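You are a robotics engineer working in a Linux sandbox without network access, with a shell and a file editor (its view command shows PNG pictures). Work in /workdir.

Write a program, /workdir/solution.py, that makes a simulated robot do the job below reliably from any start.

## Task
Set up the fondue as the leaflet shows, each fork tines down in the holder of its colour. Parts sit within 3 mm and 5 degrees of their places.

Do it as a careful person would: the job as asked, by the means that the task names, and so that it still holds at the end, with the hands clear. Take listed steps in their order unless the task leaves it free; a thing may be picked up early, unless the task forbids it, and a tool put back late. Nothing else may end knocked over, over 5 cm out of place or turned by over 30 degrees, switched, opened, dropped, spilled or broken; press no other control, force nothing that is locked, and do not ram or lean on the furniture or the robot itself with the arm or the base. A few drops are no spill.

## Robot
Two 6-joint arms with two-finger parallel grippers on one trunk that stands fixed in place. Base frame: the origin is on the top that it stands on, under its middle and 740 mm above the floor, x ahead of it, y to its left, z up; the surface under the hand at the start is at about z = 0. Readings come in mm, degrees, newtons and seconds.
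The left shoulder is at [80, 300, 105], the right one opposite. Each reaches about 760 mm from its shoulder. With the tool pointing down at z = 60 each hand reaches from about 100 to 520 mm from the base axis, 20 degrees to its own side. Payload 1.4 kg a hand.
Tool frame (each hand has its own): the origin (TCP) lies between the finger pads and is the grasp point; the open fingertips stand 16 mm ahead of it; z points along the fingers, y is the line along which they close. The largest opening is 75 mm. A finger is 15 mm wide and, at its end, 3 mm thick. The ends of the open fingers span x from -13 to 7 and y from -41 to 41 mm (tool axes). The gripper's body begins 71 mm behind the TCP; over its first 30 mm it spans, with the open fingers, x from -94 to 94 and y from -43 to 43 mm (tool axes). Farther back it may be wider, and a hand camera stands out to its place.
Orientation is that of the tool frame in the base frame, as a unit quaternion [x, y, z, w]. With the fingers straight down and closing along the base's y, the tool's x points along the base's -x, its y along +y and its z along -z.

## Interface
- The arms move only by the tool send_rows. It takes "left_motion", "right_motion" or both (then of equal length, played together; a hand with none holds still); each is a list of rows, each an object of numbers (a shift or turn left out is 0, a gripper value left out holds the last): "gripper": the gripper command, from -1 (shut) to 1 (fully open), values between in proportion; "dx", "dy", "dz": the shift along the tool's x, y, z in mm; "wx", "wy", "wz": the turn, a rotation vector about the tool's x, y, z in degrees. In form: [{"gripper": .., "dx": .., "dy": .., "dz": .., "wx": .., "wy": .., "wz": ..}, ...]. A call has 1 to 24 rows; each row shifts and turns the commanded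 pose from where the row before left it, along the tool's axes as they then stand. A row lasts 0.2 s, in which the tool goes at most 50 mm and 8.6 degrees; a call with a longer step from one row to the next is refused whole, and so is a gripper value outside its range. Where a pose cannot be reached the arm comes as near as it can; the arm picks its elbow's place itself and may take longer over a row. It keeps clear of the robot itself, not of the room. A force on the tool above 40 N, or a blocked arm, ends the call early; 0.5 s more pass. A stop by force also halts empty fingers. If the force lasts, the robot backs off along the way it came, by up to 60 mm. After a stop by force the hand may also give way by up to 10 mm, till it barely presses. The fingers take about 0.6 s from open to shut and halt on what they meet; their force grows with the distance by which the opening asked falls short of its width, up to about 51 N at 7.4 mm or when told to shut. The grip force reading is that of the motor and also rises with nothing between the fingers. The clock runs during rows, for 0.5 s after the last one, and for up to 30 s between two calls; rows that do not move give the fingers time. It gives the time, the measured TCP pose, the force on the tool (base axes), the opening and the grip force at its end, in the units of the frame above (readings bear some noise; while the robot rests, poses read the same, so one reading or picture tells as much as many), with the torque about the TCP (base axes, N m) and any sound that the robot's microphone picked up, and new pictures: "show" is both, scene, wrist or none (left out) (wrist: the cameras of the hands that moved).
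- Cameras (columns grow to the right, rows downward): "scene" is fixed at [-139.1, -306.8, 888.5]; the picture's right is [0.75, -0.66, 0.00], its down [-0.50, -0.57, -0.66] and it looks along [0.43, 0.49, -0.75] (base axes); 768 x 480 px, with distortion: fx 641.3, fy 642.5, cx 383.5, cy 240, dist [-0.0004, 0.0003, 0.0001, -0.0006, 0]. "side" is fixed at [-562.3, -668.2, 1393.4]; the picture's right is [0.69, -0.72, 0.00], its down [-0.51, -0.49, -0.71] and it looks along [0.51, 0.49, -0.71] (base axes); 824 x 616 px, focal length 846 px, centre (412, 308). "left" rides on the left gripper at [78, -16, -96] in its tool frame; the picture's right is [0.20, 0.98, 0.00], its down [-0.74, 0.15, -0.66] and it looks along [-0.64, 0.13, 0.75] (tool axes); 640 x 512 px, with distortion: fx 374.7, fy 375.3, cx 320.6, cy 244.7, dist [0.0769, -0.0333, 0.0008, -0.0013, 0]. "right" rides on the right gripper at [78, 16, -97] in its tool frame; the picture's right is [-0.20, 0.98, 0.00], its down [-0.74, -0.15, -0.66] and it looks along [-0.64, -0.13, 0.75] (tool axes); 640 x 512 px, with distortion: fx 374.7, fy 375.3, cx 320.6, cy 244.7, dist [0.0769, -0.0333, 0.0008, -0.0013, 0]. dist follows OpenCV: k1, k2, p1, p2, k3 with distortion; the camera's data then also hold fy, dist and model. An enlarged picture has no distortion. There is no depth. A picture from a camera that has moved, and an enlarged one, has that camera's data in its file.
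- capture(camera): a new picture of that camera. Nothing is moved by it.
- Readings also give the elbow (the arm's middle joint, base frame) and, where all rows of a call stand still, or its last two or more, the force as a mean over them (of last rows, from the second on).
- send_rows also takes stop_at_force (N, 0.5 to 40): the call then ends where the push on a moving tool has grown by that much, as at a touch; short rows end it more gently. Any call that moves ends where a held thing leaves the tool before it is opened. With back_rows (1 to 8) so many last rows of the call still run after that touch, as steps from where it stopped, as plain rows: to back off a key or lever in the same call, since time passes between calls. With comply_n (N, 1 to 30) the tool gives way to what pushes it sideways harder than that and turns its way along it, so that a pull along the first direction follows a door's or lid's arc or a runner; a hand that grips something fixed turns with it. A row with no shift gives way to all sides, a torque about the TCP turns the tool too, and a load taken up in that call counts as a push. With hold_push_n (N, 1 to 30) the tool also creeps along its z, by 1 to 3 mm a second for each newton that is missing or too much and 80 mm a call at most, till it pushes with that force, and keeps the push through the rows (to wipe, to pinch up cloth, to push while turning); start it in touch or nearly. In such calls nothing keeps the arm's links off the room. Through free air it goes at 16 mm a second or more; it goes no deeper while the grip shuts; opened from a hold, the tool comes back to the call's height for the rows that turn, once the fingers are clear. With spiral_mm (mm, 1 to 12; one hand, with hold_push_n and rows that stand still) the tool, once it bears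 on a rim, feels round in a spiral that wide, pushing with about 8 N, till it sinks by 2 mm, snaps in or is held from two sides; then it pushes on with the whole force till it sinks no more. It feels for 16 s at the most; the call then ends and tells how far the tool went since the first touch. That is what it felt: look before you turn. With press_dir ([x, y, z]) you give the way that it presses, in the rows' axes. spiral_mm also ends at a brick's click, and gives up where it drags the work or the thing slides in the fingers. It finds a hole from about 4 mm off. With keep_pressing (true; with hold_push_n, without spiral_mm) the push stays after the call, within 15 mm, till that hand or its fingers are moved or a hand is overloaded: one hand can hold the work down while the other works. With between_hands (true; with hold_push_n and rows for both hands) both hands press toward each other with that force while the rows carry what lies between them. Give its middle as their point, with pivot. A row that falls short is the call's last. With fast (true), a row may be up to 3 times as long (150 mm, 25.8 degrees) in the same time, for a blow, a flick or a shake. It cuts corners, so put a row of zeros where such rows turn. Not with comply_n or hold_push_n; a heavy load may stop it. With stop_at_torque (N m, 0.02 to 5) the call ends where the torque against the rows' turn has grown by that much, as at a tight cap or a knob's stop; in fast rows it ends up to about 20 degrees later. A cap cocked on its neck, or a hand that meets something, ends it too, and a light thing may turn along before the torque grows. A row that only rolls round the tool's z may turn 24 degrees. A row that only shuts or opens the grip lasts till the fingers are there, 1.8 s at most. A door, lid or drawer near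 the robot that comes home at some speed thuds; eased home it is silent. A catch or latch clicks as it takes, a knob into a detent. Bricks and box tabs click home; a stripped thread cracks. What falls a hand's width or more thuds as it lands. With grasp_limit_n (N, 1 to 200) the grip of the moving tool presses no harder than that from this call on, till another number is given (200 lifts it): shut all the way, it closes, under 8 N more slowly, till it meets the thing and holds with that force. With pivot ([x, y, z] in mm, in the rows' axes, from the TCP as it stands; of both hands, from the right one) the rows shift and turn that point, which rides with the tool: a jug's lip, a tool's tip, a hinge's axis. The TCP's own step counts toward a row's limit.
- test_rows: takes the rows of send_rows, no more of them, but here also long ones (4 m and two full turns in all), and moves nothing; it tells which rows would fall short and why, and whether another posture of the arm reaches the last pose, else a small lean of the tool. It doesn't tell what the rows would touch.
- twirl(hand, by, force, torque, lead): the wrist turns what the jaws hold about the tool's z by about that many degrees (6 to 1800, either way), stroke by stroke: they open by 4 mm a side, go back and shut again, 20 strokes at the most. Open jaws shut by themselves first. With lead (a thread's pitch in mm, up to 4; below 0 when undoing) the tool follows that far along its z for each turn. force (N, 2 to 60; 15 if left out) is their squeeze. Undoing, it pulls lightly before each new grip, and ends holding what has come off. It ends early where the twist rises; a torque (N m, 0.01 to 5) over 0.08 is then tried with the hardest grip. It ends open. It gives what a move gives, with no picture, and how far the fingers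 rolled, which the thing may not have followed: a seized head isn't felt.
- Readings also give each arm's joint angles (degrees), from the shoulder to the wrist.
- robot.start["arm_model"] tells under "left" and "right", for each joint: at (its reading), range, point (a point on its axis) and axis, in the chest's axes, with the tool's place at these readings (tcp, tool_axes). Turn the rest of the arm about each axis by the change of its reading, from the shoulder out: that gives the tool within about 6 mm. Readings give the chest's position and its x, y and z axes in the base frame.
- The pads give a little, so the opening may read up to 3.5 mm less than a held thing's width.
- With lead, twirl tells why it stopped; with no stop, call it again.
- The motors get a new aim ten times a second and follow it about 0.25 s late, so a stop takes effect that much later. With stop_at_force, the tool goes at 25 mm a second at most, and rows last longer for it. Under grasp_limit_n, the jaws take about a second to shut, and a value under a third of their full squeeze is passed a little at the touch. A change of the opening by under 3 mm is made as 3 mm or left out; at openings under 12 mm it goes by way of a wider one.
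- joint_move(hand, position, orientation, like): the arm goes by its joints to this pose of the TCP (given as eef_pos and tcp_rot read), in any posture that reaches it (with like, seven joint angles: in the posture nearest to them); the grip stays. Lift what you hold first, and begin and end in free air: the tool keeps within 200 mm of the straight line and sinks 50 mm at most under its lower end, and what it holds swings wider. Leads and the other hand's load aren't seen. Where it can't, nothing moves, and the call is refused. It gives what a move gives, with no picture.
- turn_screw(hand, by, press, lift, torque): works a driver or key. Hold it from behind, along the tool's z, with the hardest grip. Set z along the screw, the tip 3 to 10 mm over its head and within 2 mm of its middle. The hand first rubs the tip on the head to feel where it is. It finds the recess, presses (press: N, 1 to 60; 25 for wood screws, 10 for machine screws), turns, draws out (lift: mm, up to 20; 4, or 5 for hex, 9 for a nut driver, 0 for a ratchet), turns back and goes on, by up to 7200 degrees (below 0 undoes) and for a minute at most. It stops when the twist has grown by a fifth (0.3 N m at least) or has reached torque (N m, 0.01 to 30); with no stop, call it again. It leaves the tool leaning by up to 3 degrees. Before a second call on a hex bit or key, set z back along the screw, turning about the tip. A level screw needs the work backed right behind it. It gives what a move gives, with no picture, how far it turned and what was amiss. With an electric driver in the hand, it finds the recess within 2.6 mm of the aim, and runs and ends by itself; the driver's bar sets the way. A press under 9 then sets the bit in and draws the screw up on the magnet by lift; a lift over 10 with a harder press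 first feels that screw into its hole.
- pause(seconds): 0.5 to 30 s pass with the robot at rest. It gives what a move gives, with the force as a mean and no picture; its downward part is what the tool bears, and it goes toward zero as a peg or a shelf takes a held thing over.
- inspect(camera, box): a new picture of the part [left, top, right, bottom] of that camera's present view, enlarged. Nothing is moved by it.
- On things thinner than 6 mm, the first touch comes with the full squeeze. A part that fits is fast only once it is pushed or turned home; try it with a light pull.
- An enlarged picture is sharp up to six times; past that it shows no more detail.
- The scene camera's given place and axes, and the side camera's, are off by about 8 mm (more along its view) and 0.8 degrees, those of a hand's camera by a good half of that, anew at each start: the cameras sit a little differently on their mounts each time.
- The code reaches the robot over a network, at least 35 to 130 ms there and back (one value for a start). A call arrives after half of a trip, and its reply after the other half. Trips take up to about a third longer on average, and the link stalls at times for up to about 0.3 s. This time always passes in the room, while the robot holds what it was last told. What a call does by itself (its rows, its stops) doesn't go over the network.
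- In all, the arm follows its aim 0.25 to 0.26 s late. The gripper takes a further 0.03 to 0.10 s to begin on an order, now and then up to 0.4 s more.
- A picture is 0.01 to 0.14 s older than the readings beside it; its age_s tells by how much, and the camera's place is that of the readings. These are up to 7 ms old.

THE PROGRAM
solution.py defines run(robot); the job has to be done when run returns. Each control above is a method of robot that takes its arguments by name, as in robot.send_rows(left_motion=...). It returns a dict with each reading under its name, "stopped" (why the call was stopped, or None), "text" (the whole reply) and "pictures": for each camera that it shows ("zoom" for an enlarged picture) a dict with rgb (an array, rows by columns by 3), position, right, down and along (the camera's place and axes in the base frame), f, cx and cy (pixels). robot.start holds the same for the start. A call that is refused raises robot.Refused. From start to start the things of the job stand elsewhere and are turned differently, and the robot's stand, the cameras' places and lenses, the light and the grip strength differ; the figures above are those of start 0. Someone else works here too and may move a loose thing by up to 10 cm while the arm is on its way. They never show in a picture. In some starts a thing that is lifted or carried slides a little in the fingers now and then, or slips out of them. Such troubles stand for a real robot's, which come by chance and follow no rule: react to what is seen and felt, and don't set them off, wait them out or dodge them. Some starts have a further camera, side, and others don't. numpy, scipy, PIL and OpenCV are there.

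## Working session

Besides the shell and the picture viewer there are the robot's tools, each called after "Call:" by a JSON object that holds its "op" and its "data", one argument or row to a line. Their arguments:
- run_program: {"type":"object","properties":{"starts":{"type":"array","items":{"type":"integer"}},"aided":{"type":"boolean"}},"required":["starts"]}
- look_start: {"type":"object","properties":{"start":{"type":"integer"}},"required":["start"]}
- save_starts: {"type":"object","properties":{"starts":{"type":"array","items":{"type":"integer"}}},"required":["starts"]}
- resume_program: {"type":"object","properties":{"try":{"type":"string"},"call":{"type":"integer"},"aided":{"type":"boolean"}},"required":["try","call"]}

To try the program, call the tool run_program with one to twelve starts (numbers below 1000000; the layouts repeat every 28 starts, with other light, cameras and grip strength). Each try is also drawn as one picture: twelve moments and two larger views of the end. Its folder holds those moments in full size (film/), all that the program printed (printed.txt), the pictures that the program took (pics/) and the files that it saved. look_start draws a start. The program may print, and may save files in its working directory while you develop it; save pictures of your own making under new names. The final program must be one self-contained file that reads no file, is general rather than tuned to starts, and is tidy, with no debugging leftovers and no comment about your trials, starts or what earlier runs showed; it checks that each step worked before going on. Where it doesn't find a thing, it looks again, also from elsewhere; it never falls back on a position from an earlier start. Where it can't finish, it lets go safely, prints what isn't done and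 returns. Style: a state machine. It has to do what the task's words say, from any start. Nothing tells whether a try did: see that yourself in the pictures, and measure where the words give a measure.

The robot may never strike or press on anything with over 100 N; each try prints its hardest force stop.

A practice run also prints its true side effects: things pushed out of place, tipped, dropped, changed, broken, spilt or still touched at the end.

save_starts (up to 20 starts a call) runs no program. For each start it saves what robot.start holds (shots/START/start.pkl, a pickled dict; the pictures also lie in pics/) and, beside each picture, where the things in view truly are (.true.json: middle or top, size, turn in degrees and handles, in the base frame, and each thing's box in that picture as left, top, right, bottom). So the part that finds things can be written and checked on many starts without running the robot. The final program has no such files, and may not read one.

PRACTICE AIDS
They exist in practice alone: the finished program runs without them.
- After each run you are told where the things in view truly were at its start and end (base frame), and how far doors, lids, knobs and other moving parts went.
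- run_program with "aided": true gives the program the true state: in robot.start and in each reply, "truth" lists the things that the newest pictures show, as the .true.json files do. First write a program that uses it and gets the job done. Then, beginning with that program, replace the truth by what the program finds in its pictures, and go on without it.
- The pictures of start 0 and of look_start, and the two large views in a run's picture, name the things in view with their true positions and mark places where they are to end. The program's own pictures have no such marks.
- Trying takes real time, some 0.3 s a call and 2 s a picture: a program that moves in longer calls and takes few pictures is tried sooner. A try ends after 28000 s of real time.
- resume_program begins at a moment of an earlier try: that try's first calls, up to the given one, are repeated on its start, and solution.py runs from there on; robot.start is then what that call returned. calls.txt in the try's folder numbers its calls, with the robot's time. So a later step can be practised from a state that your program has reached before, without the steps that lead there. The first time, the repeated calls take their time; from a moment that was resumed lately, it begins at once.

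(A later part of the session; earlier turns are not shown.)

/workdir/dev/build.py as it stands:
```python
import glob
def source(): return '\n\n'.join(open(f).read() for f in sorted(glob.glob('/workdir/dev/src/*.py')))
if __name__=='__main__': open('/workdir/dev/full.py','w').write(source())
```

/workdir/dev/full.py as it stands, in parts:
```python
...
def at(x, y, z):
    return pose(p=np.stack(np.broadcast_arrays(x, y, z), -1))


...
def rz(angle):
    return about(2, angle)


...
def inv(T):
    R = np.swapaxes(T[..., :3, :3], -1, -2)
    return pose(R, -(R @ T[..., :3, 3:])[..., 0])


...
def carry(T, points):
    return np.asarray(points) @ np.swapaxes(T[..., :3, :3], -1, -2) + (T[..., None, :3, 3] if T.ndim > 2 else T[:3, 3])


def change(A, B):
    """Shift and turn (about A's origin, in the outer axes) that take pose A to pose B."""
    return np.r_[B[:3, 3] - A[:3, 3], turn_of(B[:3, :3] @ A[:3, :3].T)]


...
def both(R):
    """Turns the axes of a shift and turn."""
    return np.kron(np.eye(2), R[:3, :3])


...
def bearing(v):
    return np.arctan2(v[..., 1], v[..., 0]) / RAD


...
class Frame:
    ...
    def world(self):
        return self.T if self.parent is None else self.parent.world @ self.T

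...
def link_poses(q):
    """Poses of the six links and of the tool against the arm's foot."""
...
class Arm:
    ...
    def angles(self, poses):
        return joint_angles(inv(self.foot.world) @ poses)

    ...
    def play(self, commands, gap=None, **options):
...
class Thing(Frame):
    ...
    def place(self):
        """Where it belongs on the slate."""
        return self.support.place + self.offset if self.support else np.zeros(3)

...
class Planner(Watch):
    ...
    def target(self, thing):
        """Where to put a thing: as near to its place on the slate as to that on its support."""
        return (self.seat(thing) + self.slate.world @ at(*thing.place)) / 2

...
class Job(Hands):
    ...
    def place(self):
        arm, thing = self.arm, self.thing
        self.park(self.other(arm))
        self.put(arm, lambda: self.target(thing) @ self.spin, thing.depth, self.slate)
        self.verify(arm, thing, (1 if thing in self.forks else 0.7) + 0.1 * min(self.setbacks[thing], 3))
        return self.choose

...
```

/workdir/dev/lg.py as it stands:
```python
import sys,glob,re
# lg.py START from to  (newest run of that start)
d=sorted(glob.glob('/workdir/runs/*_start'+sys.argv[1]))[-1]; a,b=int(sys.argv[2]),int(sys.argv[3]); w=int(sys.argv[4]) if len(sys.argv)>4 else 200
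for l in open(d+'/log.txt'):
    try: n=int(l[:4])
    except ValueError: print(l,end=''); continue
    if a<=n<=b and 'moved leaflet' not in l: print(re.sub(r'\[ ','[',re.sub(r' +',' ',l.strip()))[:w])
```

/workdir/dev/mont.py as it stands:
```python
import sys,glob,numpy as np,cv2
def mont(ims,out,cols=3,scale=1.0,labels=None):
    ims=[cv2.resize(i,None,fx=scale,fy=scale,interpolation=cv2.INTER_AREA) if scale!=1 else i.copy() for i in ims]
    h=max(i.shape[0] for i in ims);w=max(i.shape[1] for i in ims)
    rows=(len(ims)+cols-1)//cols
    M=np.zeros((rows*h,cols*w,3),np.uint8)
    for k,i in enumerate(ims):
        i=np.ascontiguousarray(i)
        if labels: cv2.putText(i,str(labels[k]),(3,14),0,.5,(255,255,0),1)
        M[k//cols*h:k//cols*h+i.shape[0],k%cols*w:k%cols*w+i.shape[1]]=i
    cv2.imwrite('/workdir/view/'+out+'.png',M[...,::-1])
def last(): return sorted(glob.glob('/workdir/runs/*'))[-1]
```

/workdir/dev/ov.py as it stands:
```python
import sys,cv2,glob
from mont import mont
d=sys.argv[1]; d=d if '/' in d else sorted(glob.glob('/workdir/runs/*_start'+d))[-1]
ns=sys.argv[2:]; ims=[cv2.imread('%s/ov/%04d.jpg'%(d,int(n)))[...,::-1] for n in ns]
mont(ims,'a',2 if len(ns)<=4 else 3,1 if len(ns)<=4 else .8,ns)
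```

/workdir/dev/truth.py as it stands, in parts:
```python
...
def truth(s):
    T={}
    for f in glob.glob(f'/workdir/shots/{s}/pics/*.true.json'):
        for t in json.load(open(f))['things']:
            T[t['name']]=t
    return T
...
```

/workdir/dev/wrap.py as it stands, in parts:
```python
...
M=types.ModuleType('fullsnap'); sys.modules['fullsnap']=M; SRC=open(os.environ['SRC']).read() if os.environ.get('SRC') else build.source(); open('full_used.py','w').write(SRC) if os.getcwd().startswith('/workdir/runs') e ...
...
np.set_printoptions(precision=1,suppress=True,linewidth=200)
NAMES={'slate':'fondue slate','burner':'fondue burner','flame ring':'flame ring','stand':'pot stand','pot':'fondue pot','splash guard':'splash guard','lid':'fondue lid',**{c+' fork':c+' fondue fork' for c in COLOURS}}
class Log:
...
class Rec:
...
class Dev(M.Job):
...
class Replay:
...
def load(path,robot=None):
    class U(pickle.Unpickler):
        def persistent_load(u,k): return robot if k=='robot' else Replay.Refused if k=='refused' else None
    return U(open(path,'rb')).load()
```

```bash
cd /workdir/dev; cat > j5.py <<'E'
import pickle,numpy as np
from full import *
np.set_printoptions(precision=2,suppress=True,linewidth=220,sign=' ',floatmode='fixed')
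D=pickle.load(open('j2.pkl','rb'))
A=[];B=[];C=[];T=[]
for key,L in D.items():
    for z,a,b in zip(L,L[1:],L[2:]):
        if np.abs(b['c']-z['c']).max()<1e-6 and b['gf']<5 and z['gf']<5:
            A.append(b['q']-a['q']); B.append((b['ja']-a['ja'])[[0,1,3,4,5,6]]); T.append(len(b['cs'])>0)
            P,Q=link_poses(a['q'])[6],link_poses(b['q'])[6]; C.append(change(P,Q))
A,B,C,T=map(np.array,(A,B,C,T))
for m in(T,~T):
    print(m.sum(),'sd q',A[m].std(0),'sd ja',B[m].std(0),'cart',C[m].std(0),'median abs',np.median(np.abs(C[m]),0)); print(np.corrcoef(A[m].T,B[m].T)[:6,6:])
L=D['57','right']
for a in L[335:375]: print(a['n'],len(a['cs']),a['q']-L[335]['q'],a['ja'],link_poses(a['q'])[6][:3,3],a['F'])
E
python j5.py
```

```text
758 sd q [ 0.09  0.08  0.12  0.11  0.09  0.08] sd ja [ 0.08  0.07  0.11  0.09  0.08  0.07] cart [ 0.25  0.29  0.33  0.07  0.08  0.08] median abs [ 0.00  0.00  0.00  0.00  0.00  0.00]
[[ 0.02  0.06 -0.05  0.09  0.06 -0.12]
 [-0.13  0.78 -0.59  0.41 -0.11 -0.11]
 [ 0.07 -0.62  0.79 -0.56  0.09  0.09]
 [-0.03  0.38 -0.48  0.71 -0.07 -0.03]
 [ 0.11 -0.01 -0.05  0.04 -0.06 -0.08]
 [-0.01  0.09 -0.03  0.08 -0.03 -0.55]]
6890 sd q [ 0.03  0.03  0.04  0.06  0.06  0.04] sd ja [ 0.02  0.02  0.02  0.05  0.04  0.02] cart [ 0.15  0.10  0.13  0.03  0.05  0.04] median abs [ 0.00  0.00  0.00  0.00  0.00  0.00]
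[[ 0.17  0.05 -0.04 -0.07  0.08 -0.02]
 [ 0.06  0.07 -0.02 -0.09  0.09  0.00]
 [-0.01 -0.01  0.12  0.04 -0.03  0.00]
 [-0.20 -0.06 -0.00  0.69 -0.63 -0.07]
 [ 0.18  0.07 -0.01 -0.53  0.56  0.04]
 [ 0.01  0.01 -0.00 -0.01  0.01  0.00]]
335 0 [ 0.00  0.00  0.00  0.00  0.00  0.00] [-10.30 -24.10   0.00  83.00  73.50  90.10   1.10] [235.10 -42.10 224.50] [-0.30  0.60  0.80]
336 0 [ 0.00  0.00  0.00  0.00  0.00  0.00] [-10.30 -24.10   0.00  83.00  73.50  90.10   1.10] [235.10 -42.10 224.50] [ 0.10 -0.40 -0.50]
337 0 [ 0.00  0.00  0.00  0.00  0.00  0.00] [-10.30 -24.10   0.00  83.00  73.50  90.10   1.10] [235.10 -42.10 224.50] [ 0.00 -0.90  0.90]
338 0 [ 0.00  0.00  0.00  0.00  0.00  0.00] [-10.30 -24.10   0.00  83.00  73.50  90.10   1.10] [235.10 -42.10 224.50] [-0.80 -0.10  0.80]
339 0 [-0.04  0.00 -0.00 -0.00 -0.03 -0.03] [-10.30 -24.10   0.00  83.00  73.50  90.10   1.10] [235.10 -42.20 224.50] [-0.60  0.40  0.60]
340 0 [ 0.00  0.00  0.00  0.00  0.00  0.00] [-10.30 -24.10   0.00  83.00  73.50  90.10   1.10] [235.10 -42.10 224.50] [ 0.10  0.60  0.10]
341 0 [-0.04  0.00 -0.00 -0.00 -0.03 -0.03] [-10.30 -24.10   0.00  83.00  73.50  90.10   1.20] [235.10 -42.20 224.50] [-0.30  0.70 -0.70]
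342 0 [-0.04  0.00 -0.00 -0.00 -0.03 -0.03] [-10.30 -24.10   0.00  83.00  73.50  90.10   1.20] [235.10 -42.20 224.50] [-1.50 -0.90  0.90]
343 0 [-0.04  0.00 -0.00 -0.00 -0.03 -0.03] [-10.30 -24.10   0.00  83.00  73.50  90.10   1.20] [235.10 -42.20 224.50] [ 0.90 -0.60 -0.20]
344 0 [-0.04  0.00 -0.00 -0.00 -0.03 -0.03] [-10.30 -24.10   0.00  83.00  73.50  90.10   1.20] [235.10 -42.20 224.50] [-0.40 -0.20  0.00]
345 0 [ 0.00  0.00  0.00  0.00  0.00  0.00] [-10.30 -24.10   0.00  83.00  73.50  90.10   1.20] [235.10 -42.10 224.50] [ 0.10 -0.90  0.00]
346 0 [-0.04  0.00 -0.00 -0.00 -0.03 -0.03] [-10.30 -24.10   0.00  83.00  73.50  90.10   1.20] [235.10 -42.20 224.50] [-0.70  0.00 -0.30]
347 0 [-0.04  0.00 -0.00 -0.00 -0.03 -0.03] [-10.30 -24.10   0.00  83.00  73.50  90.10   1.20] [235.10 -42.20 224.50] [ 0.60  0.40 -0.20]
348 0 [-0.04  0.00 -0.00 -0.00 -0.03 -0.03] [-10.30 -24.10   0.00  83.00  73.50  90.10   1.20] [235.10 -42.20 224.50] [ 0.50  0.20 -0.40]
349 0 [-0.04  0.00 -0.00 -0.00 -0.03 -0.03] [-10.30 -24.10   0.00  83.00  73.50  90.10   1.20] [235.10 -42.20 224.50] [-0.80 -0.60  0.20]
350 0 [-0.04  0.00 -0.00 -0.00 -0.03 -0.03] [-10.30 -24.10   0.00  83.00  73.50  90.10   1.20] [235.10 -42.20 224.50] [ 0.60 -0.10 -0.30]
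351 0 [-0.04 -0.03  0.08 -0.05 -0.03 -0.03] [-10.30 -24.10   0.00  83.00  73.50  90.10   1.20] [235.10 -42.20 224.30] [ 0.30 -0.90  0.00]
352 0 [-0.04 -0.03  0.08 -0.05 -0.03 -0.03] [-10.30 -24.10   0.00  83.00  73.50  90.10   1.20] [235.10 -42.20 224.30] [-0.70 -0.20 -0.10]
353 0 [-0.04 -0.03  0.08 -0.05 -0.03 -0.03] [-10.30 -24.10   0.00  83.00  73.50  90.10   1.20] [235.10 -42.20 224.30] [-0.40 -0.10  0.50]
354 0 [ 0.00 -0.03  0.08 -0.04  0.00  0.00] [-10.30 -24.10   0.00  83.00  73.50  90.10   1.20] [235.10 -42.10 224.30] [-0.50 -0.30  0.20]
355 0 [-0.04 -0.03  0.08 -0.05 -0.03 -0.03] [-10.30 -24.10   0.00  83.00  73.50  90.10   1.20] [235.10 -42.20 224.30] [-0.70 -0.10 -0.50]
356 0 [-0.04 -0.03  0.08 -0.05 -0.03 -0.03] [-10.30 -24.10   0.00  83.00  73.50  90.10   1.20] [235.10 -42.20 224.30] [-0.30  0.70 -0.10]
357 0 [ 0.00 -0.03  0.08 -0.04  0.00  0.00] [-10.30 -24.10   0.00  83.00  73.50  90.10   1.20] [235.10 -42.10 224.30] [ 0.30 -0.50  0.40]
358 0 [-0.04 -0.03  0.08 -0.05 -0.03 -0.03] [-10.30 -24.10   0.00  83.00  73.50  90.10   1.20] [235.10 -42.20 224.30] [ 0.40  0.30 -0.60]
359 0 [-0.04 -0.03  0.08 -0.05 -0.03 -0.03] [-10.30 -24.10   0.00  83.00  73.50  90.10   1.20] [235.10 -42.20 224.30] [ 0.30  0.50 -0.30]
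360 24 [ 32.43  28.20 -17.19 -58.24 -23.61 -81.42] [ 22.20   4.20   0.00  65.70  15.30  66.50 -80.40] [ 445.90  210.20  417.20] [-4.70 -2.10 -5.60]
361 18 [ 65.67  57.12  -6.81 -76.25 -27.96 -94.55] [ 55.40  33.10   0.00  76.00  -2.60  62.10 -93.50] [ 336.00  555.30  131.50] [-2.90 -4.10  1.00]
362 2 [ 65.65  57.19  -6.88 -76.24 -28.05 -94.65] [ 55.40  33.20   0.00  76.00  -2.70  62.10 -93.60] [ 336.10  555.50  131.40] [-3.50 -4.70  0.30]
363 0 [ 65.65  57.21  -6.89 -76.25 -28.05 -94.65] [ 55.40  33.20   0.00  76.00  -2.70  62.10 -93.60] [ 336.10  555.60  131.30] [-2.70 -4.40  0.20]
364 0 [ 65.65  57.21  -6.89 -76.25 -28.05 -94.65] [ 55.40  33.20   0.00  76.00  -2.70  62.10 -93.60] [ 336.10  555.60  131.30] [-2.30 -3.90  1.10]
365 0 [ 65.64  57.22  -6.91 -76.24 -28.06 -94.65] [ 55.40  33.20   0.00  76.00  -2.70  62.10 -93.60] [ 336.20  555.60  131.30] [-2.80 -4.00  0.80]
366 0 [ 65.65  57.21  -6.87 -76.27 -28.05 -94.65] [ 55.40  33.20   0.00  76.00  -2.70  62.10 -93.60] [ 336.10  555.60  131.20] [-2.50 -3.50  0.40]
367 0 [ 65.65  57.21  -6.87 -76.27 -28.05 -94.65] [ 55.40  33.20   0.00  76.00  -2.70  62.10 -93.60] [ 336.10  555.60  131.20] [-1.90 -2.40  1.00]
368 2 [ 65.65  57.25  -6.91 -76.27 -28.05 -94.65] [ 55.40  33.30   0.00  76.00  -2.70  62.10 -93.60] [ 336.20  555.70  131.10] [-2.80 -3.20  0.30]
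369 0 [ 65.65  57.25  -6.91 -76.27 -28.05 -94.65] [ 55.40  33.30   0.00  76.00  -2.70  62.10 -93.60] [ 336.20  555.70  131.10] [-2.50 -3.40  1.00]
370 0 [ 65.65  57.25  -6.91 -76.27 -28.05 -94.65] [ 55.40  33.30   0.00  76.00  -2.70  62.10 -93.60] [ 336.20  555.70  131.10] [-1.10 -2.90  0.70]
371 0 [ 65.65  57.25  -6.89 -76.30 -28.05 -94.65] [ 55.40  33.30   0.00  76.00  -2.70  62.00 -93.60] [ 336.20  555.70  131.00] [-2.10 -3.00  0.90]
372 0 [ 65.66  57.27  -6.92 -76.28 -28.04 -94.64] [ 55.40  33.30   0.00  76.00  -2.70  62.00 -93.60] [ 336.20  555.80  131.00] [-2.30 -2.10  0.00]
373 0 [ 65.66  57.27  -6.92 -76.28 -28.04 -94.64] [ 55.40  33.30   0.00  76.00  -2.70  62.00 -93.60] [ 336.20  555.80  131.00] [-2.40 -2.60  0.20]
374 2 [ 65.64  57.21  -6.81 -76.34 -28.06 -94.65] [ 55.40  33.30   0.00  76.00  -2.70  62.00 -93.60] [ 336.20  555.50  130.90] [-2.00 -2.60  0.40]
```

```bash
cd /workdir/dev; for s in 44 46 51 53 57 59 60 61 63 66 67; do echo == $s; grep -E "MISFIT" ../runs/012_start$s/log.txt | grep -v fork | sed -E 's/ +/ /g; s/\[ /[/g; s/MISFIT //; s/\[[^]]*\] abs/abs/' | awk '{$2=""; print}' | awk '{k=$2; last[k]=$0; if(!(k in o)){o[k]=++n; ord[n]=k}} END{for(i=1;i<=n;i++) print last[ord[i]]}' | cut -c1-100; done; ls ../runs/012_start66; cat ../runs/012_start66/printed.txt | head -40
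```

```text
== 44
62  burner 0.17 abs [0.2 -0.5 0.1] TRUE [0. -1. 0.] tilt 0
112  flame ring 0.40 abs [0.3 0.1 -1.2] TRUE [1. 0. 0.2] tilt 0
149  stand 0.14 abs [0.4 0.1 -0.1] TRUE [0. 0. 0.9] tilt 0
207  pot 0.43 abs [-0.5 1.2 0. ] TRUE [-1. 2. 0.] tilt 0
388  splash guard 0.94 abs [-0.8 2.7 -0. ] TRUE [-1. 2. -0.1] tilt 0
477  lid 0.64 abs [-0.2 1.9 -0.3] TRUE [0. 1. 1.2] tilt 0
== 46
76  burner 0.26 abs [0.5 0.5 0.4] TRUE [0.7 0.2 0. ] tilt 0
127  flame ring 0.41 abs [0.2 0.3 -0.2] TRUE [-0.3 0. 0.2] tilt 0
976  stand 0.29 abs [0.4 -0.1 -0.8] TRUE [-0.3 0. 0.9] tilt 0
969  pot 0.69 abs [0.5 -1.8 -1. ] TRUE [-2. -2.2 0. ] tilt 0
969  splash guard 0.91 abs [-0.8 -2.6 -0.4] TRUE [-2. -2.2 -0.1] tilt 0
969  lid 0.97 abs [-1. -2.6 -0.8] TRUE [-2. -2.2 1.2] tilt 0
== 51
66  burner 0.29 abs [0. -0.8 0.3] TRUE [0. -1. 0.] tilt 0
123  flame ring 0.22 abs [0.1 -0. -0.3] TRUE [0. -1. 0.2] tilt 0
152  stand 0.15 abs [0.3 0.1 -0.3] TRUE [0. 0. 0.9] tilt 0
967  pot 1.05 abs [1.3 2.7 -0.9] TRUE [1. 2. 0.] tilt 0
966  splash guard 0.99 abs [0.6 2.9 -0.2] TRUE [1. 2. -0.1] tilt 0
962  lid 0.84 abs [0.3 2.4 -0.5] TRUE [1. 2. 1.2] tilt 0
== 53
75  burner 0.23 abs [0.4 0.3 0.5] TRUE [0. 0. 0.] tilt 0
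112  flame ring 0.51 abs [0.6 -0.4 -0.7] TRUE [-1. 0. 0.2] tilt 0
150  stand 0.09 abs [-0.2 -0.1 -0.1] TRUE [0. 0. 0.9] tilt 0
276  pot 0.57 abs [0.3 -1.3 0.9] TRUE [1. -1. 0.] tilt 0
360  splash guard 0.42 abs [1. -0.7 0.2] TRUE [1. -1. -0.1] tilt 0
400  lid 0.58 abs [1.4 -0.6 -0.8] TRUE [1. 0. 1.2] tilt 0
== 57
58  burner 0.33 abs [0.1 0.7 0.7] TRUE [-0.7 1.1 0. ] tilt 0
98  flame ring 0.19 abs [-0.2 0.5 -0.1] TRUE [0. -0.1 0.2] tilt 0
135  stand 0.14 abs [-0.2 -0.3 -0.2] TRUE [-1. 0.2 0.9] tilt 0
227  pot 0.56 abs [-0.9 -0.2 1.2] TRUE [-2.2 -0.5 0. ] tilt 0
337  splash guard 0.81 abs [-2.3 -0.4 0.4] TRUE [-2.2 -0.5 -0.1] tilt 0
381  lid 0.59 abs [-1.6 -0.1 -0.8] TRUE [-1.2 -0.8 1.2] tilt 0
== 59
72  burner 0.20 abs [0.5 -0. 0.3] TRUE [0. 0. 0.] tilt 0
111  flame ring 0.29 abs [0.4 -0.6 -0.3] TRUE [0. -1. 0.2] tilt 0
143  stand 0.17 abs [0.4 0.2 -0.2] TRUE [0. 0. 0.9] tilt 0
231  pot 0.63 abs [-0.5 1.6 0.9] TRUE [-1. 2. 0.] tilt 0
466  splash guard 0.95 abs [-0.3 2.8 0.1] TRUE [0. 2. -0.1] tilt 0
599  lid 0.82 abs [0.1 2.4 -0.4] TRUE [0. 2. 1.2] tilt 0
== 60
78  burner 0.17 abs [0.4 0. 0.4] TRUE [0. 0. 0.] tilt 0
115  flame ring 0.30 abs [-0.4 -0.1 -0.3] TRUE [-1. -1. 0.2] tilt 0
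150  stand 0.22 abs [0.4 -0.5 -0.2] TRUE [0. -1. 0.9] tilt 0
204  pot 0.64 abs [1.4 1.1 -0.8] TRUE [2. 2. 0.] tilt 0
391  splash guard 0.93 abs [1.5 2.3 -0. ] TRUE [1. 1. -0.1] tilt 0
523  lid 0.74 abs [1.1 1.9 -0.5] TRUE [1. 1. 1.2] tilt 0
== 61
61  burner 0.39 abs [0.5 -1. 0.2] TRUE [0.7 -0.6 0. ] tilt 0
95  flame ring 0.32 abs [0.4 -0.2 -0.9] TRUE [0.8 0.4 0.2] tilt 0
651  stand 0.23 abs [0.1 -0.1 -0.7] TRUE [0.7 -0.6 0.9] tilt 0
651  pot 0.97 abs [1. 1.9 -1.6] TRUE [1. 1.4 0. ] tilt 0
648  splash guard 0.80 abs [0.7 2.3 0.4] TRUE [1. 1.4 -0.1] tilt 0
648  lid 0.72 abs [0.6 2.1 0.1] TRUE [-0. 1.5 1.2] tilt 0
== 63
77  burner 0.22 abs [0.1 0.4 0.6] TRUE [-0. 0.3 0. ] tilt 0
125  flame ring 0.22 abs [0.1 -0. -0.2] TRUE [0.9 -0.7 0.2] tilt 0
702  stand 0.32 abs [0.4 -0.6 -0.6] TRUE [0.9 -0.7 0.9] tilt 0
702  pot 0.79 abs [-0.9 -0. -1.3] TRUE [-1.1 -0.6 0. ] tilt 0
697  splash guard 0.53 abs [-1.6 -0.1 0.3] TRUE [-1.1 -0.6 -0.1] tilt 0
697  lid 0.52 abs [-1.5 0.1 -0.3] TRUE [-1.1 -0.6 1.2] tilt 0
== 66
86  burner 0.25 abs [0.5 0.5 -0.1] TRUE [1. 0. 0.] tilt 0
126  flame ring 0.38 abs [0.9 -0. -0.7] TRUE [1. -1. 0.2] tilt 0
718  stand 0.46 abs [0.3 -1. -0.9] TRUE [0. -1. 0.9] tilt 0
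709  pot 0.59 abs [0.2 0.6 -1.6] TRUE [0. 1. 0.] tilt 0
709  splash guard 0.47 abs [0.3 1.1 -0.2] TRUE [0. 1. -0.1] tilt 0
709  lid 0.49 abs [0.7 1. -0.7] TRUE [0. 1. 1.2] tilt 0
== 67
61  burner 0.21 abs [-0. -0.1 0.6] TRUE [0.8 -0.4 0. ] tilt 0
111  flame ring 0.56 abs [0.9 -1.3 -0.6] TRUE [1. -1.4 0.2] tilt 0
144  stand 0.19 abs [0.3 0.2 -0.4] TRUE [0.7 0.6 0.9] tilt 0
191  pot 0.16 abs [-0.3 0. 0.2] TRUE [0.7 0.6 0. ] tilt 0
calls.txt
film
film.png
full_used.py
log.txt
log2.txt
ov
pics
printed.txt
rec.pkl
snap
solution.py
Setback in place: the pot does not sit right
Setback in place: the blue fork does not go down
Setback in place: the yellow fork does not sit right
The fondue is set up.
```

```bash
cd /workdir/dev; cat > rs.py <<'E'
"""resume(start,n): the job as it was at a snapshot, on a replay of the later calls. Set SRC for old code."""
import sys,os,glob,pickle
import wrap as W
from wrap import *
def rundir(start): return start if '/' in str(start) else sorted(glob.glob('/workdir/runs/%s_start%s'%(os.environ.get('RUN','*'),start)))[-1]
def snaps(start,state='*'): return [(int(os.path.basename(p)[:4]),os.path.basename(p)[5:-4]) for p in sorted(glob.glob(rundir(start)+'/snap/*_%s.pkl'%state))]
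def resume(start,n,out=sys.stdout):
    d=rundir(start); P=W.Replay(d); R=W.Rec(P,False)
    for i in range(n):
        r=pickle.load(P.f); R.truth.update({t['name']:t for t in r.get('truth') or []})
    P.n=n; R.last=r; J=W.load(sorted(glob.glob(d+'/snap/%04d_*'%n))[-1],R); R.job=J; W.Log.f=out; W.Log.n=n; W.Dev.pictures=False
    return J
E
cat > p1.py <<'E'
import os; os.environ['SRC']='/workdir/runs/012_start44/full_used.py'
from rs import *
for s in sys.argv[1:]:
  for n,_ in snaps(s,'place'):
    J=W.load(glob.glob(rundir(s)+'/snap/%04d_place.pkl'%n)[0])
    if J.thing.name!='pot': continue
    J=resume(s,n,open('/dev/null','w')); arm=J.arm; t=J.thing; send=J.robot.send_rows; play=M.Arm.play; lines=[]
    def pl(a,*x,**k):
        r=play(a,*x,**k)
        G=J.target(t)@J.spin; az=bearing(G[:3,3]-arm.foot.world[:3,3]); e=both(rz(-az))@change(G,t.world); T=J.robot.truth
        tr=carry(rz(-az),np.subtract(T['fondue pot']['centre'],carry(at(*T['fondue slate']['centre'][:2],0)@rz(T['fondue slate']['yaw']),(-25,0,106))))
        if e[2]<20 and a is arm: lines.append('%d %d %s e %s true %s %s w %.0f F %s'%(W.Log.n,len(x[0]),'pic' if 'show' in k else '   ',e,tr,T['fondue pot']['tilt'],arm.weight,carry(rz(-az),r[arm.name+'_force'])))
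        return r
    M.Arm.play=pl
    G=J.target(t)@J.spin; az=bearing(G[:3,3]-arm.foot.world[:3,3]); H=G@inv(t.T); print('==',s,n,arm.name,'tcp',carry(rz(-az),H[:3,3]-G[:3,3]),'wrist',carry(rz(-az),carry(H,(-44,0,-166.6))-G[:3,3]),'q',arm.angles(H))
    try: J.place()
    except Exception as e: lines.append(str(e))
    M.Arm.play=play; print('\n'.join(lines[-15:]))
    break
E
export OMP_NUM_THREADS=1 OPENBLAS_NUM_THREADS=1; time python p1.py 44 46 59 60
```

```text
== 44 170 left tcp [-16.3 -47.   55.2] wrist [-111.2  -24.3  197.2] q [-12.  -12.3 125.6  19.4   8.5  13.1]
191 1     e [ 0.3  0.6 13.2  0.1 -0.1  0.2] true [ 2.   0.2 13. ] 0 w 4 F [ 7.1 -1.  -3.2]
192 2 pic e [ 0.3  1.3 13.2  0.2 -0.1  0.4] true [ 2.   0.2 13. ] 0 w 4 F [ 4.9 -1.5 -6.6]
194 2     e [-1.8  3.3  7.2 -0.   0.1  0.5] true [-0.3  3.   7. ] 0 w 4 F [ 3.9 -1.6 -3.5]
195 2     e [-0.2  2.   7.8 -0.  -0.3  0.4] true [0.8 2.1 8. ] 0 w 4 F [ 3.7  2.2 -2.9]
196 2     e [ 0.1 -2.7  6.9  0.  -0.2 -0.2] true [ 1.2 -1.9  6. ] 0 w 4 F [-3.5  1.5 -5.5]
197 2     e [-0.9 -0.3  1.7  0.1  0.2  0.1] true [ 1.1 -0.9  2. ] 0 w 4 F [-1.6 -1.4 -2.7]
198 1     e [ 0.6  2.   1.   0.  -0.   0.4] true [1.9 1.2 1. ] 0 w 4 F [-0.4 -1.1 -2.8]
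199 1     e [ 0.6  1.9  0.1  0.  -0.1  0.4] true [1.9 1.2 0. ] 0 w 4 F [-1.   0.3  1.3]
200 2 pic e [ 0.6  1.8  0.1  0.  -0.1  0.4] true [1.9 1.2 0. ] 0 w 4 F [-0.9 -0.1  0.6]
202 8     e [ 1.   1.   0.1  0.1 -0.1  0.1] true [1.9 1.2 0. ] 1 w 0 F [-4.9  1.1 12.6]
203 4     e [ 1.   1.   0.1  0.1 -0.1  0.1] true [1.9 1.2 0. ] 0 w 0 F [-2.5  1.3  1. ]
204 7     e [ 1.   1.   0.1  0.1 -0.1  0.1] true [1.9 1.2 0. ] 0 w 0 F [-0.6  0.1 -4.5]
205 2 pic e [ 1.   1.   0.1  0.1 -0.1  0.1] true [1.9 1.2 0. ] 0 w 0 F [ 0.8  0.7 -2.9]
206 22     e [-0.1  1.1 -0.   0.   0.5  1.8] true [1.9 1.2 0. ] 0 w 0 F [-4.   0.8 -5.9]
207 2 pic e [-0.1  1.1 -0.   0.   0.5  1.8] true [1.9 1.2 0. ] 0 w 0 F [-3.7  0.4 -4.9]
== 46 184 left tcp [-30.  -40.   54.1] wrist [-116.1    5.7  196.1] q [-13.2 -32.8 137.   32.5  25.4  32.2]
192 3     e [-4.6 -1.9  9.6 -0.6  1.2  0. ] true [-1.7 -1.8  9. ] 2 w 4 F [ 4.4  0.6 -2.3]
193 1     e [-1.2 -0.8 11.1 -0.4  0.2  0.2] true [ 1.5 -2.  12. ] 1 w 4 F [-0.4 -0.4 -2.9]
194 1     e [-0.3  0.6 11.1 -0.   0.1  0.2] true [ 3.2 -0.5 11. ] 1 w 4 F [-2.7  0.1 -7.7]
195 1     e [ 0.4  0.1 11.3  0.1 -0.1 -0. ] true [ 3.2 -0.5 11. ] 1 w 4 F [-3.8  1.6 -9.1]
196 2 pic e [ 0.3  0.1 11.3  0.1 -0.1 -0. ] true [ 3.2 -0.5 11. ] 1 w 4 F [-4.   1.  -8.9]
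198 1     e [-0.2 -0.6  7.3 -0.1  0.1  0. ] true [ 2.5 -1.7  7. ] 1 w 4 F [ 3.4  1.5 -2.1]
199 2     e [-0.7 -0.3  0.4 -0.   0.1  0. ] true [ 2.2 -0.7  1. ] 1 w 4 F [ 2.8  1.3 -0.8]
200 2 pic e [-0.6 -0.4  0.5  0.1  0.  -0.1] true [ 2.2 -0.7  1. ] 1 w 4 F [ 3.2  1.4 -2.3]
202 7     e [ 0.1 -0.7  0.6 -0.  -0.2 -0.2] true [ 2.2 -0.7  0. ] 0 w 0 F [-1.3  1.2  5.8]
203 4     e [ 0.1 -0.7  0.6 -0.  -0.2 -0.2] true [ 2.2 -0.7  0. ] 0 w 0 F [-0.2  0.3  0.8]
204 8     e [ 0.1 -0.7  0.6 -0.  -0.2 -0.2] true [ 2.2 -0.7  0. ] 0 w 0 F [-2.7 -0.5 -4.9]
205 2 pic e [ 0.1 -0.7  0.6 -0.  -0.2 -0.2] true [ 2.2 -0.7  0. ] 0 w 0 F [-1.4 -0.3 -2.6]
207 27     e [-0.5  0.1  0.9  0.4  0.  -0.8] true [ 2.2 -0.7  0. ] 0 w 0 F [-2.2  0.8 -4.5]
208 2 pic e [-0.5  0.1  0.9  0.4  0.  -0.8] true [ 2.2 -0.7  0. ] 0 w 0 F [-2.   1.3 -3.9]
the pot does not sit right
== 59 160 left tcp [-30.4 -38.8  51.8] wrist [-116.5    9.1  193.1] q [ -3.4 -13.1 126.1  24.7  26.   32.4]
171 2 pic e [ 0.5 -0.  11.7 -0.3  0.2  0.2] true [ 3.1 -0.7 11. ] 1 w 4 F [-0.8  0.3 -5.6]
173 1     e [0.2 0.3 8.7 0.1 0.2 0.4] true [ 3.1 -0.7  9. ] 1 w 4 F [ 0.2 -0.1 -2.5]
174 1     e [0.7 0.6 6.6 0.3 0.  0.2] true [ 3.1 -0.7  6. ] 1 w 4 F [ 1.7 -0.  -2. ]
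175 1     e [ 1.2  0.2  6.2  0.3 -0.2  0.1] true [ 3.1 -0.7  6. ] 1 w 4 F [ 1.2  0.3 -6.1]
176 2     e [ 0.3  0.1  0.9  0.2 -0.2 -0.2] true [ 2.2 -1.8  0. ] 0 w 4 F [ 4.  -0.9 -1.5]
177 1     e [ 0.9  0.1  0.3  0.1 -0.4 -0.2] true [ 3.2 -1.7  0. ] 0 w 4 F [ 3.6 -0.2  0.5]
178 1     e [ 0.8  0.1  0.2  0.1 -0.4 -0.2] true [ 3.2 -1.7  0. ] 0 w 4 F [ 3.3 -0.9 -0.7]
179 2 pic e [ 0.9  0.1  0.3  0.1 -0.4 -0.3] true [ 3.2 -1.7  0. ] 0 w 4 F [ 3.  -0.2 -0.4]
181 8     e [ 2.1 -2.6  0.6  0.3 -0.6 -1.1] true [ 2.2 -1.8  0. ] 0 w 0 F [ 0.6  0.3 10.2]
182 4     e [ 2.1 -2.6  0.6  0.3 -0.6 -1.1] true [ 3.2 -1.7  0. ] 0 w 0 F [-2.2  0.5  2.4]
183 8     e [ 2.1 -2.6  0.6  0.3 -0.6 -1.1] true [ 3.2 -1.7  0. ] 0 w 0 F [ 0.5 -0.1 -3.7]
184 2 pic e [ 2.1 -2.6  0.6  0.3 -0.6 -1.1] true [ 3.2 -1.7  0. ] 0 w 0 F [-0.   0.5 -3.3]
185 23     e [ 1.7 -1.2 -0.3 -0.1  0.1 -1.5] true [ 3.2 -1.7  0. ] 0 w 0 F [-0.8  0.2 -4.3]
186 2 pic e [ 1.7 -1.2 -0.3 -0.1  0.1 -1.5] true [ 3.2 -1.7  0. ] 0 w 0 F [-1.5  1.8 -3.1]
the pot does not sit right
== 60 170 left tcp [-40.1 -30.5  53.7] wrist [-113.5   38.4  193.6] q [  0.8  -6.6 119.3  33.3  38.8  50.3]
187 1     e [ 0.9  0.6 12.5  0.2 -0.2  0.1] true [ 1.2 -1.9 12. ] 0 w 4 F [-1.3 -0.2 -7.4]
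188 2 pic e [ 0.4  0.4 12.4  0.2 -0.1  0.1] true [ 1.2 -1.9 12. ] 0 w 4 F [-0.3 -1.6 -7.8]
190 2     e [-3.7 -0.5  6.   0.1  0.6  0.1] true [-1.7 -2.2  6. ] 1 w 4 F [-3.4 -0.9 -7.3]
191 2     e [-2.6 -0.4  5.4  0.2  0.7 -0. ] true [-0.8 -2.1  6. ] 1 w 4 F [-5.5 -2.1 -9.7]
192 2     e [-2.4  0.9  5.3  0.2  0.7  0.1] true [-0.9 -1.1  5. ] 1 w 4 F [-2.5 -1.2 -5.8]
193 2     e [-0.1  1.9  0.7 -0.   0.4  0.2] true [1.  0.1 1. ] 0 w 4 F [ 0.3 -0.3 -2.2]
194 1     e [ 0.6  1.4  0.1 -0.1  0.2  0.1] true [ 2.1 -0.8  0. ] 0 w 4 F [ 1.3  2.4 -0.8]
195 1     e [ 0.7 -0.3  0.1 -0.   0.2 -0.2] true [ 2.2 -1.7  0. ] 0 w 4 F [ 4.1  3.2 -2.5]
196 2 pic e [ 0.6 -0.6  0.1 -0.1  0.2 -0.2] true [ 2.2 -1.7  0. ] 0 w 4 F [ 2.8  3.2 -2.5]
198 6     e [ 0.8 -0.4  0.1 -0.1  0.2  0. ] true [ 1.2 -1.9  0. ] 0 w 0 F [0.8 3.6 4.5]
199 4     e [ 0.8 -0.4  0.1 -0.1  0.2  0. ] true [ 2.2 -1.7  0. ] 0 w 0 F [-0.1  1.2 -0.3]
200 8     e [ 0.8 -0.4  0.1 -0.1  0.2  0. ] true [ 2.2 -1.7  0. ] 0 w 0 F [-0.5 -0.6 -3.5]
201 2 pic e [ 0.8 -0.4  0.1 -0.1  0.2  0. ] true [ 2.2 -1.7  0. ] 0 w 0 F [-0.4 -0.8 -4.4]
203 28     e [ 1.  -0.7 -0.3 -0.1  0.1 -2.9] true [ 2.2 -1.7  0. ] 0 w 0 F [-1.8  1.1 -4.5]
204 2 pic e [ 1.  -0.7 -0.3 -0.1  0.1 -2.9] true [ 2.2 -1.7  0. ] 0 w 0 F [ 0.4  1.5 -1.5]
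real	0m22.066s
user	0m21.840s
sys	0m0.232s
```

```bash
cd /workdir/dev; cat r1.py r2.py; python lg.py 46 184 208 230 | grep look; python ov.py 46 196 197 205 208
```

```text
"""collect (picture, poses) of all looks of a run, by replay with the code that it used"""
from wrap import *
def collect(d):
    M2=types.ModuleType('old'); exec(compile(open(d+'/full_used.py').read(),'old','exec'),M2.__dict__)
    R=Replay(d); out=[]
    class J(M2.Job):
        def view(s,arm,bl):
            v=super().view(arm,bl); s.v=v; return v
        def look(s,arm):
            seen=super().look(arm); v=s.v
            out.append(dict(n=R.n,arm=arm.name,png=cv2.imencode('.png',v.rgb)[1],f=v.f,c=v.centre,dist=v.dist,cam=v.world,
                arms=[(a.name,a.foot.world,a.tool.q.copy(),a.gap,a.held.name if a.held else None) for a in s.arms],
                things={t.name:(t.world,t in seen,s.belief.doubt(t,v)) for t in s.standing()}))
            return seen
    try: J(R).run()
    except R.End: pass
    return out
if __name__=='__main__':
    d=sys.argv[1]; pickle.dump(collect(d),open(d+'/looks.pkl','wb'))
"""per-feature corrections of a shape from many looks"""
from wrap import *
import copy
from mont import mont
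slate,stack,forks=fondue_set(); SH={t.name:t.shape for t in(slate,*stack,*forks)}
def mkview(l):
    bl=[]
    for name,foot,q,gap,held in l['arms']:
        P=link_poses(q); bl+=[Frame(foot@P[6],None,fingers(round(gap,1)),1.),*[Frame(foot@P[6],None,s,2.) for s in(PALM,camera_housing(1 if name=='left' else -1))],*[Frame(foot@T,None,s) for T,s in zip(P,LINKS)]]
    return View(dict(rgb=cv2.imdecode(l['png'],1),f=l['f'][0],fy=l['f'][1],cx=l['c'][0],cy=l['c'][1],dist=l['dist']),Frame(l['cam']),bl)
def features(sh):
    F=[]
    for kind in('rings','walls','lines'):
        for x in getattr(sh,kind):
            s=copy.copy(sh); s.rings,s.walls,s.lines=[],[],[]; setattr(s,kind,[x])
            key=(kind,*np.round(x[2:],2).tolist()) if kind!='lines' else (kind,*np.round(x,1).ravel().tolist())
            F.append((key,kind,x,s))
    return F
def refine(name,looks,dz=0):
    sh=SH[name if name!='fork' else 'blue fork']; F=features(sh); keys=list(dict.fromkeys(f[0] for f in F)); N=2*len(keys)
    A=np.zeros((N,N)); b=np.zeros(N); cnt=np.zeros((len(keys),3)); last={}; used=0
    for l in looks:
      for nm,(T,seen,doubt) in l['things'].items():
        if not(nm==name or name=='fork' and 'fork' in nm) or not seen: continue
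        rel=inv(l['cam'])@T
        if norm(carry(rel,sh.middle))>420 or (nm,l['arm']) in last and norm(change(last[nm,l['arm']],rel))<6: continue
        last[nm,l['arm']]=rel; v=mkview(l); used+=1
        others=[Frame(o[0],shape=SH[k]) for k,o in l['things'].items() if k!=nm]
        prior=doubt+np.diag([1,1,1,.5,.5,.5])**2; fit=Fit(v,Frame(T@up(dz),shape=sh),others,prior); P=fit.placed; T=P.world
        rows=[];rs=[];ws=[]
        for key,kind,x,s in F:
            try: tr=Trace(v,Frame(T,shape=s),[P,*others],4)
            except ValueError: continue
            if len(tr.points)<3: continue
            off,st,_=tr.search(6); m=st*np.exp(-.5*(off/1.6)**2); k=m.argmax(1); i=np.arange(len(k)); o=off[i,k]; w=m[i,k]/(m.sum(1)+.08)
            loc=carry(inv(T),tr.points); pull=tr.slopes[:,:3]@T[:3,:3]
            if kind=='lines':
                t=unit(x[1]-x[0]); u=unit(np.cross(t,UP)) if abs(t[2])<.9 else np.array([1.,0,0]); u=u*np.sign(u@x.mean(0)+1e-9); d=np.c_[pull@u,pull[:,2]]
            else:
                rad=(pull*unit((loc-(x[0],x[1],0))*(1,1,0))).sum(1)
                if kind=='rings': d=np.c_[rad,pull[:,2]]
                else: s_=(loc[:,2]-x[3])/(x[5]-x[3]); d=np.c_[rad*(1-s_),rad*s_]
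            J=np.zeros((len(o),N+6)); j=keys.index(key); J[:,2*j:2*j+2]=d; J[:,N:]=tr.slopes
            rows.append(J); rs.append(o); ws.append(w); cnt[j]+=(len(o),((st*np.exp(-.5*(off/.8)**2)).sum(1)>.08).sum(),(st[i,k]*(np.abs(o)<3)).sum())
        if not rows: continue
        J=np.vstack(rows); r=np.concatenate(rs); w=np.concatenate(ws)*.2
        H=J.T@(J*w[:,None]); g=J.T@(w*r); H[N:,N:]+=np.linalg.inv(prior); g[N:]-=np.linalg.inv(prior)@fit.step; K=H[:N,N:]@np.linalg.inv(H[N:,N:])
        A+=H[:N,:N]-K@H[N:,:N]; b+=g[:N]-K@g[N:]
    C=np.linalg.inv(A+np.eye(N)/.7**2); x=(C@b).reshape(-1,2); sd=np.sqrt(np.diag(C)).reshape(-1,2)
    print(name,used,'views')
    for k,c,xx,s in zip(keys,cnt,x,sd):
        if c[0]: print('  ',k[0][0],*k[1:],'| n %d share %.2f str %.2f | %+.2f %+.2f'%(c[0],c[1]/c[0],c[2]/c[0],*xx))
if __name__=='__main__':
    import glob
    looks=[l for f in glob.glob('../runs/*/looks.pkl') for l in pickle.load(open(f,'rb'))]
    for n in sys.argv[1:]: refine(n,looks)
184 297 look l gap 4.6 pot 164/0.84 [0.9 -2.5 -0.1 -1.4 -1.5 0.1]; err [6.5 6.3 0.9] tilt 1.7/2
188 315 look l gap 4.6 pot 162/0.83 [0. -0.1 0.2 -0.2 -0.5 -0.2]; err [4.2 4.7 0.9] tilt 2.0/1
191 325 look r gap 9.9 slate 212/0.92; pot 140/0.81 [1.5 -0.2 -1.9 0.5 0.7 -0.6]; err [5.1 2.7 -0.2] tilt 1.3/1; serr [7.2 1.3 0.2]
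196 330 look l gap 4.6 !slate 10/0.90; pot 161/0.88 [-0.1 -0.4 0.6 -0.6 -0.5 0.3]; err [4. 2.7 0.9] tilt 0.9/1
197 331 look r gap 9.9 slate 191/0.91; pot 138/0.78 [0.7 -0.3 -1.3 0.5 0.5 -0.3]; err [4.6 2. 0.2] tilt 0.3/1; serr [7. 1. 0.2]
200 334 look l gap 4.6 !slate 14/0.93; pot 155/0.87 [-0. -0.1 0.6 -0.5 -0.6 0.1]; err [4.5 2.4 0.5] tilt 0.9/1
201 336 look r gap 9.9 slate 191/0.92; pot 136/0.77 [0.6 -0.4 -1.1 0.4 0.5 -0.2]; err [5. 1.8 -0.3] tilt 0.4/1; serr [7. 0.9 0.2]
205 343 look l gap 17.4 pot 241/0.95 [-0.3 0.6 0.5 0.4 0.1 -0.7]; err [4.6 2.5 1. ] tilt 0.4/0
208 352 look l gap 17.4 slate 205/0.91; pot 226/0.91 [2.1 -3.7 1.9 -0.2 0.2 -0.1]; err [6.3 -0.3 2.3] tilt 0.2/0; serr [6.9 1. 0.2]
```

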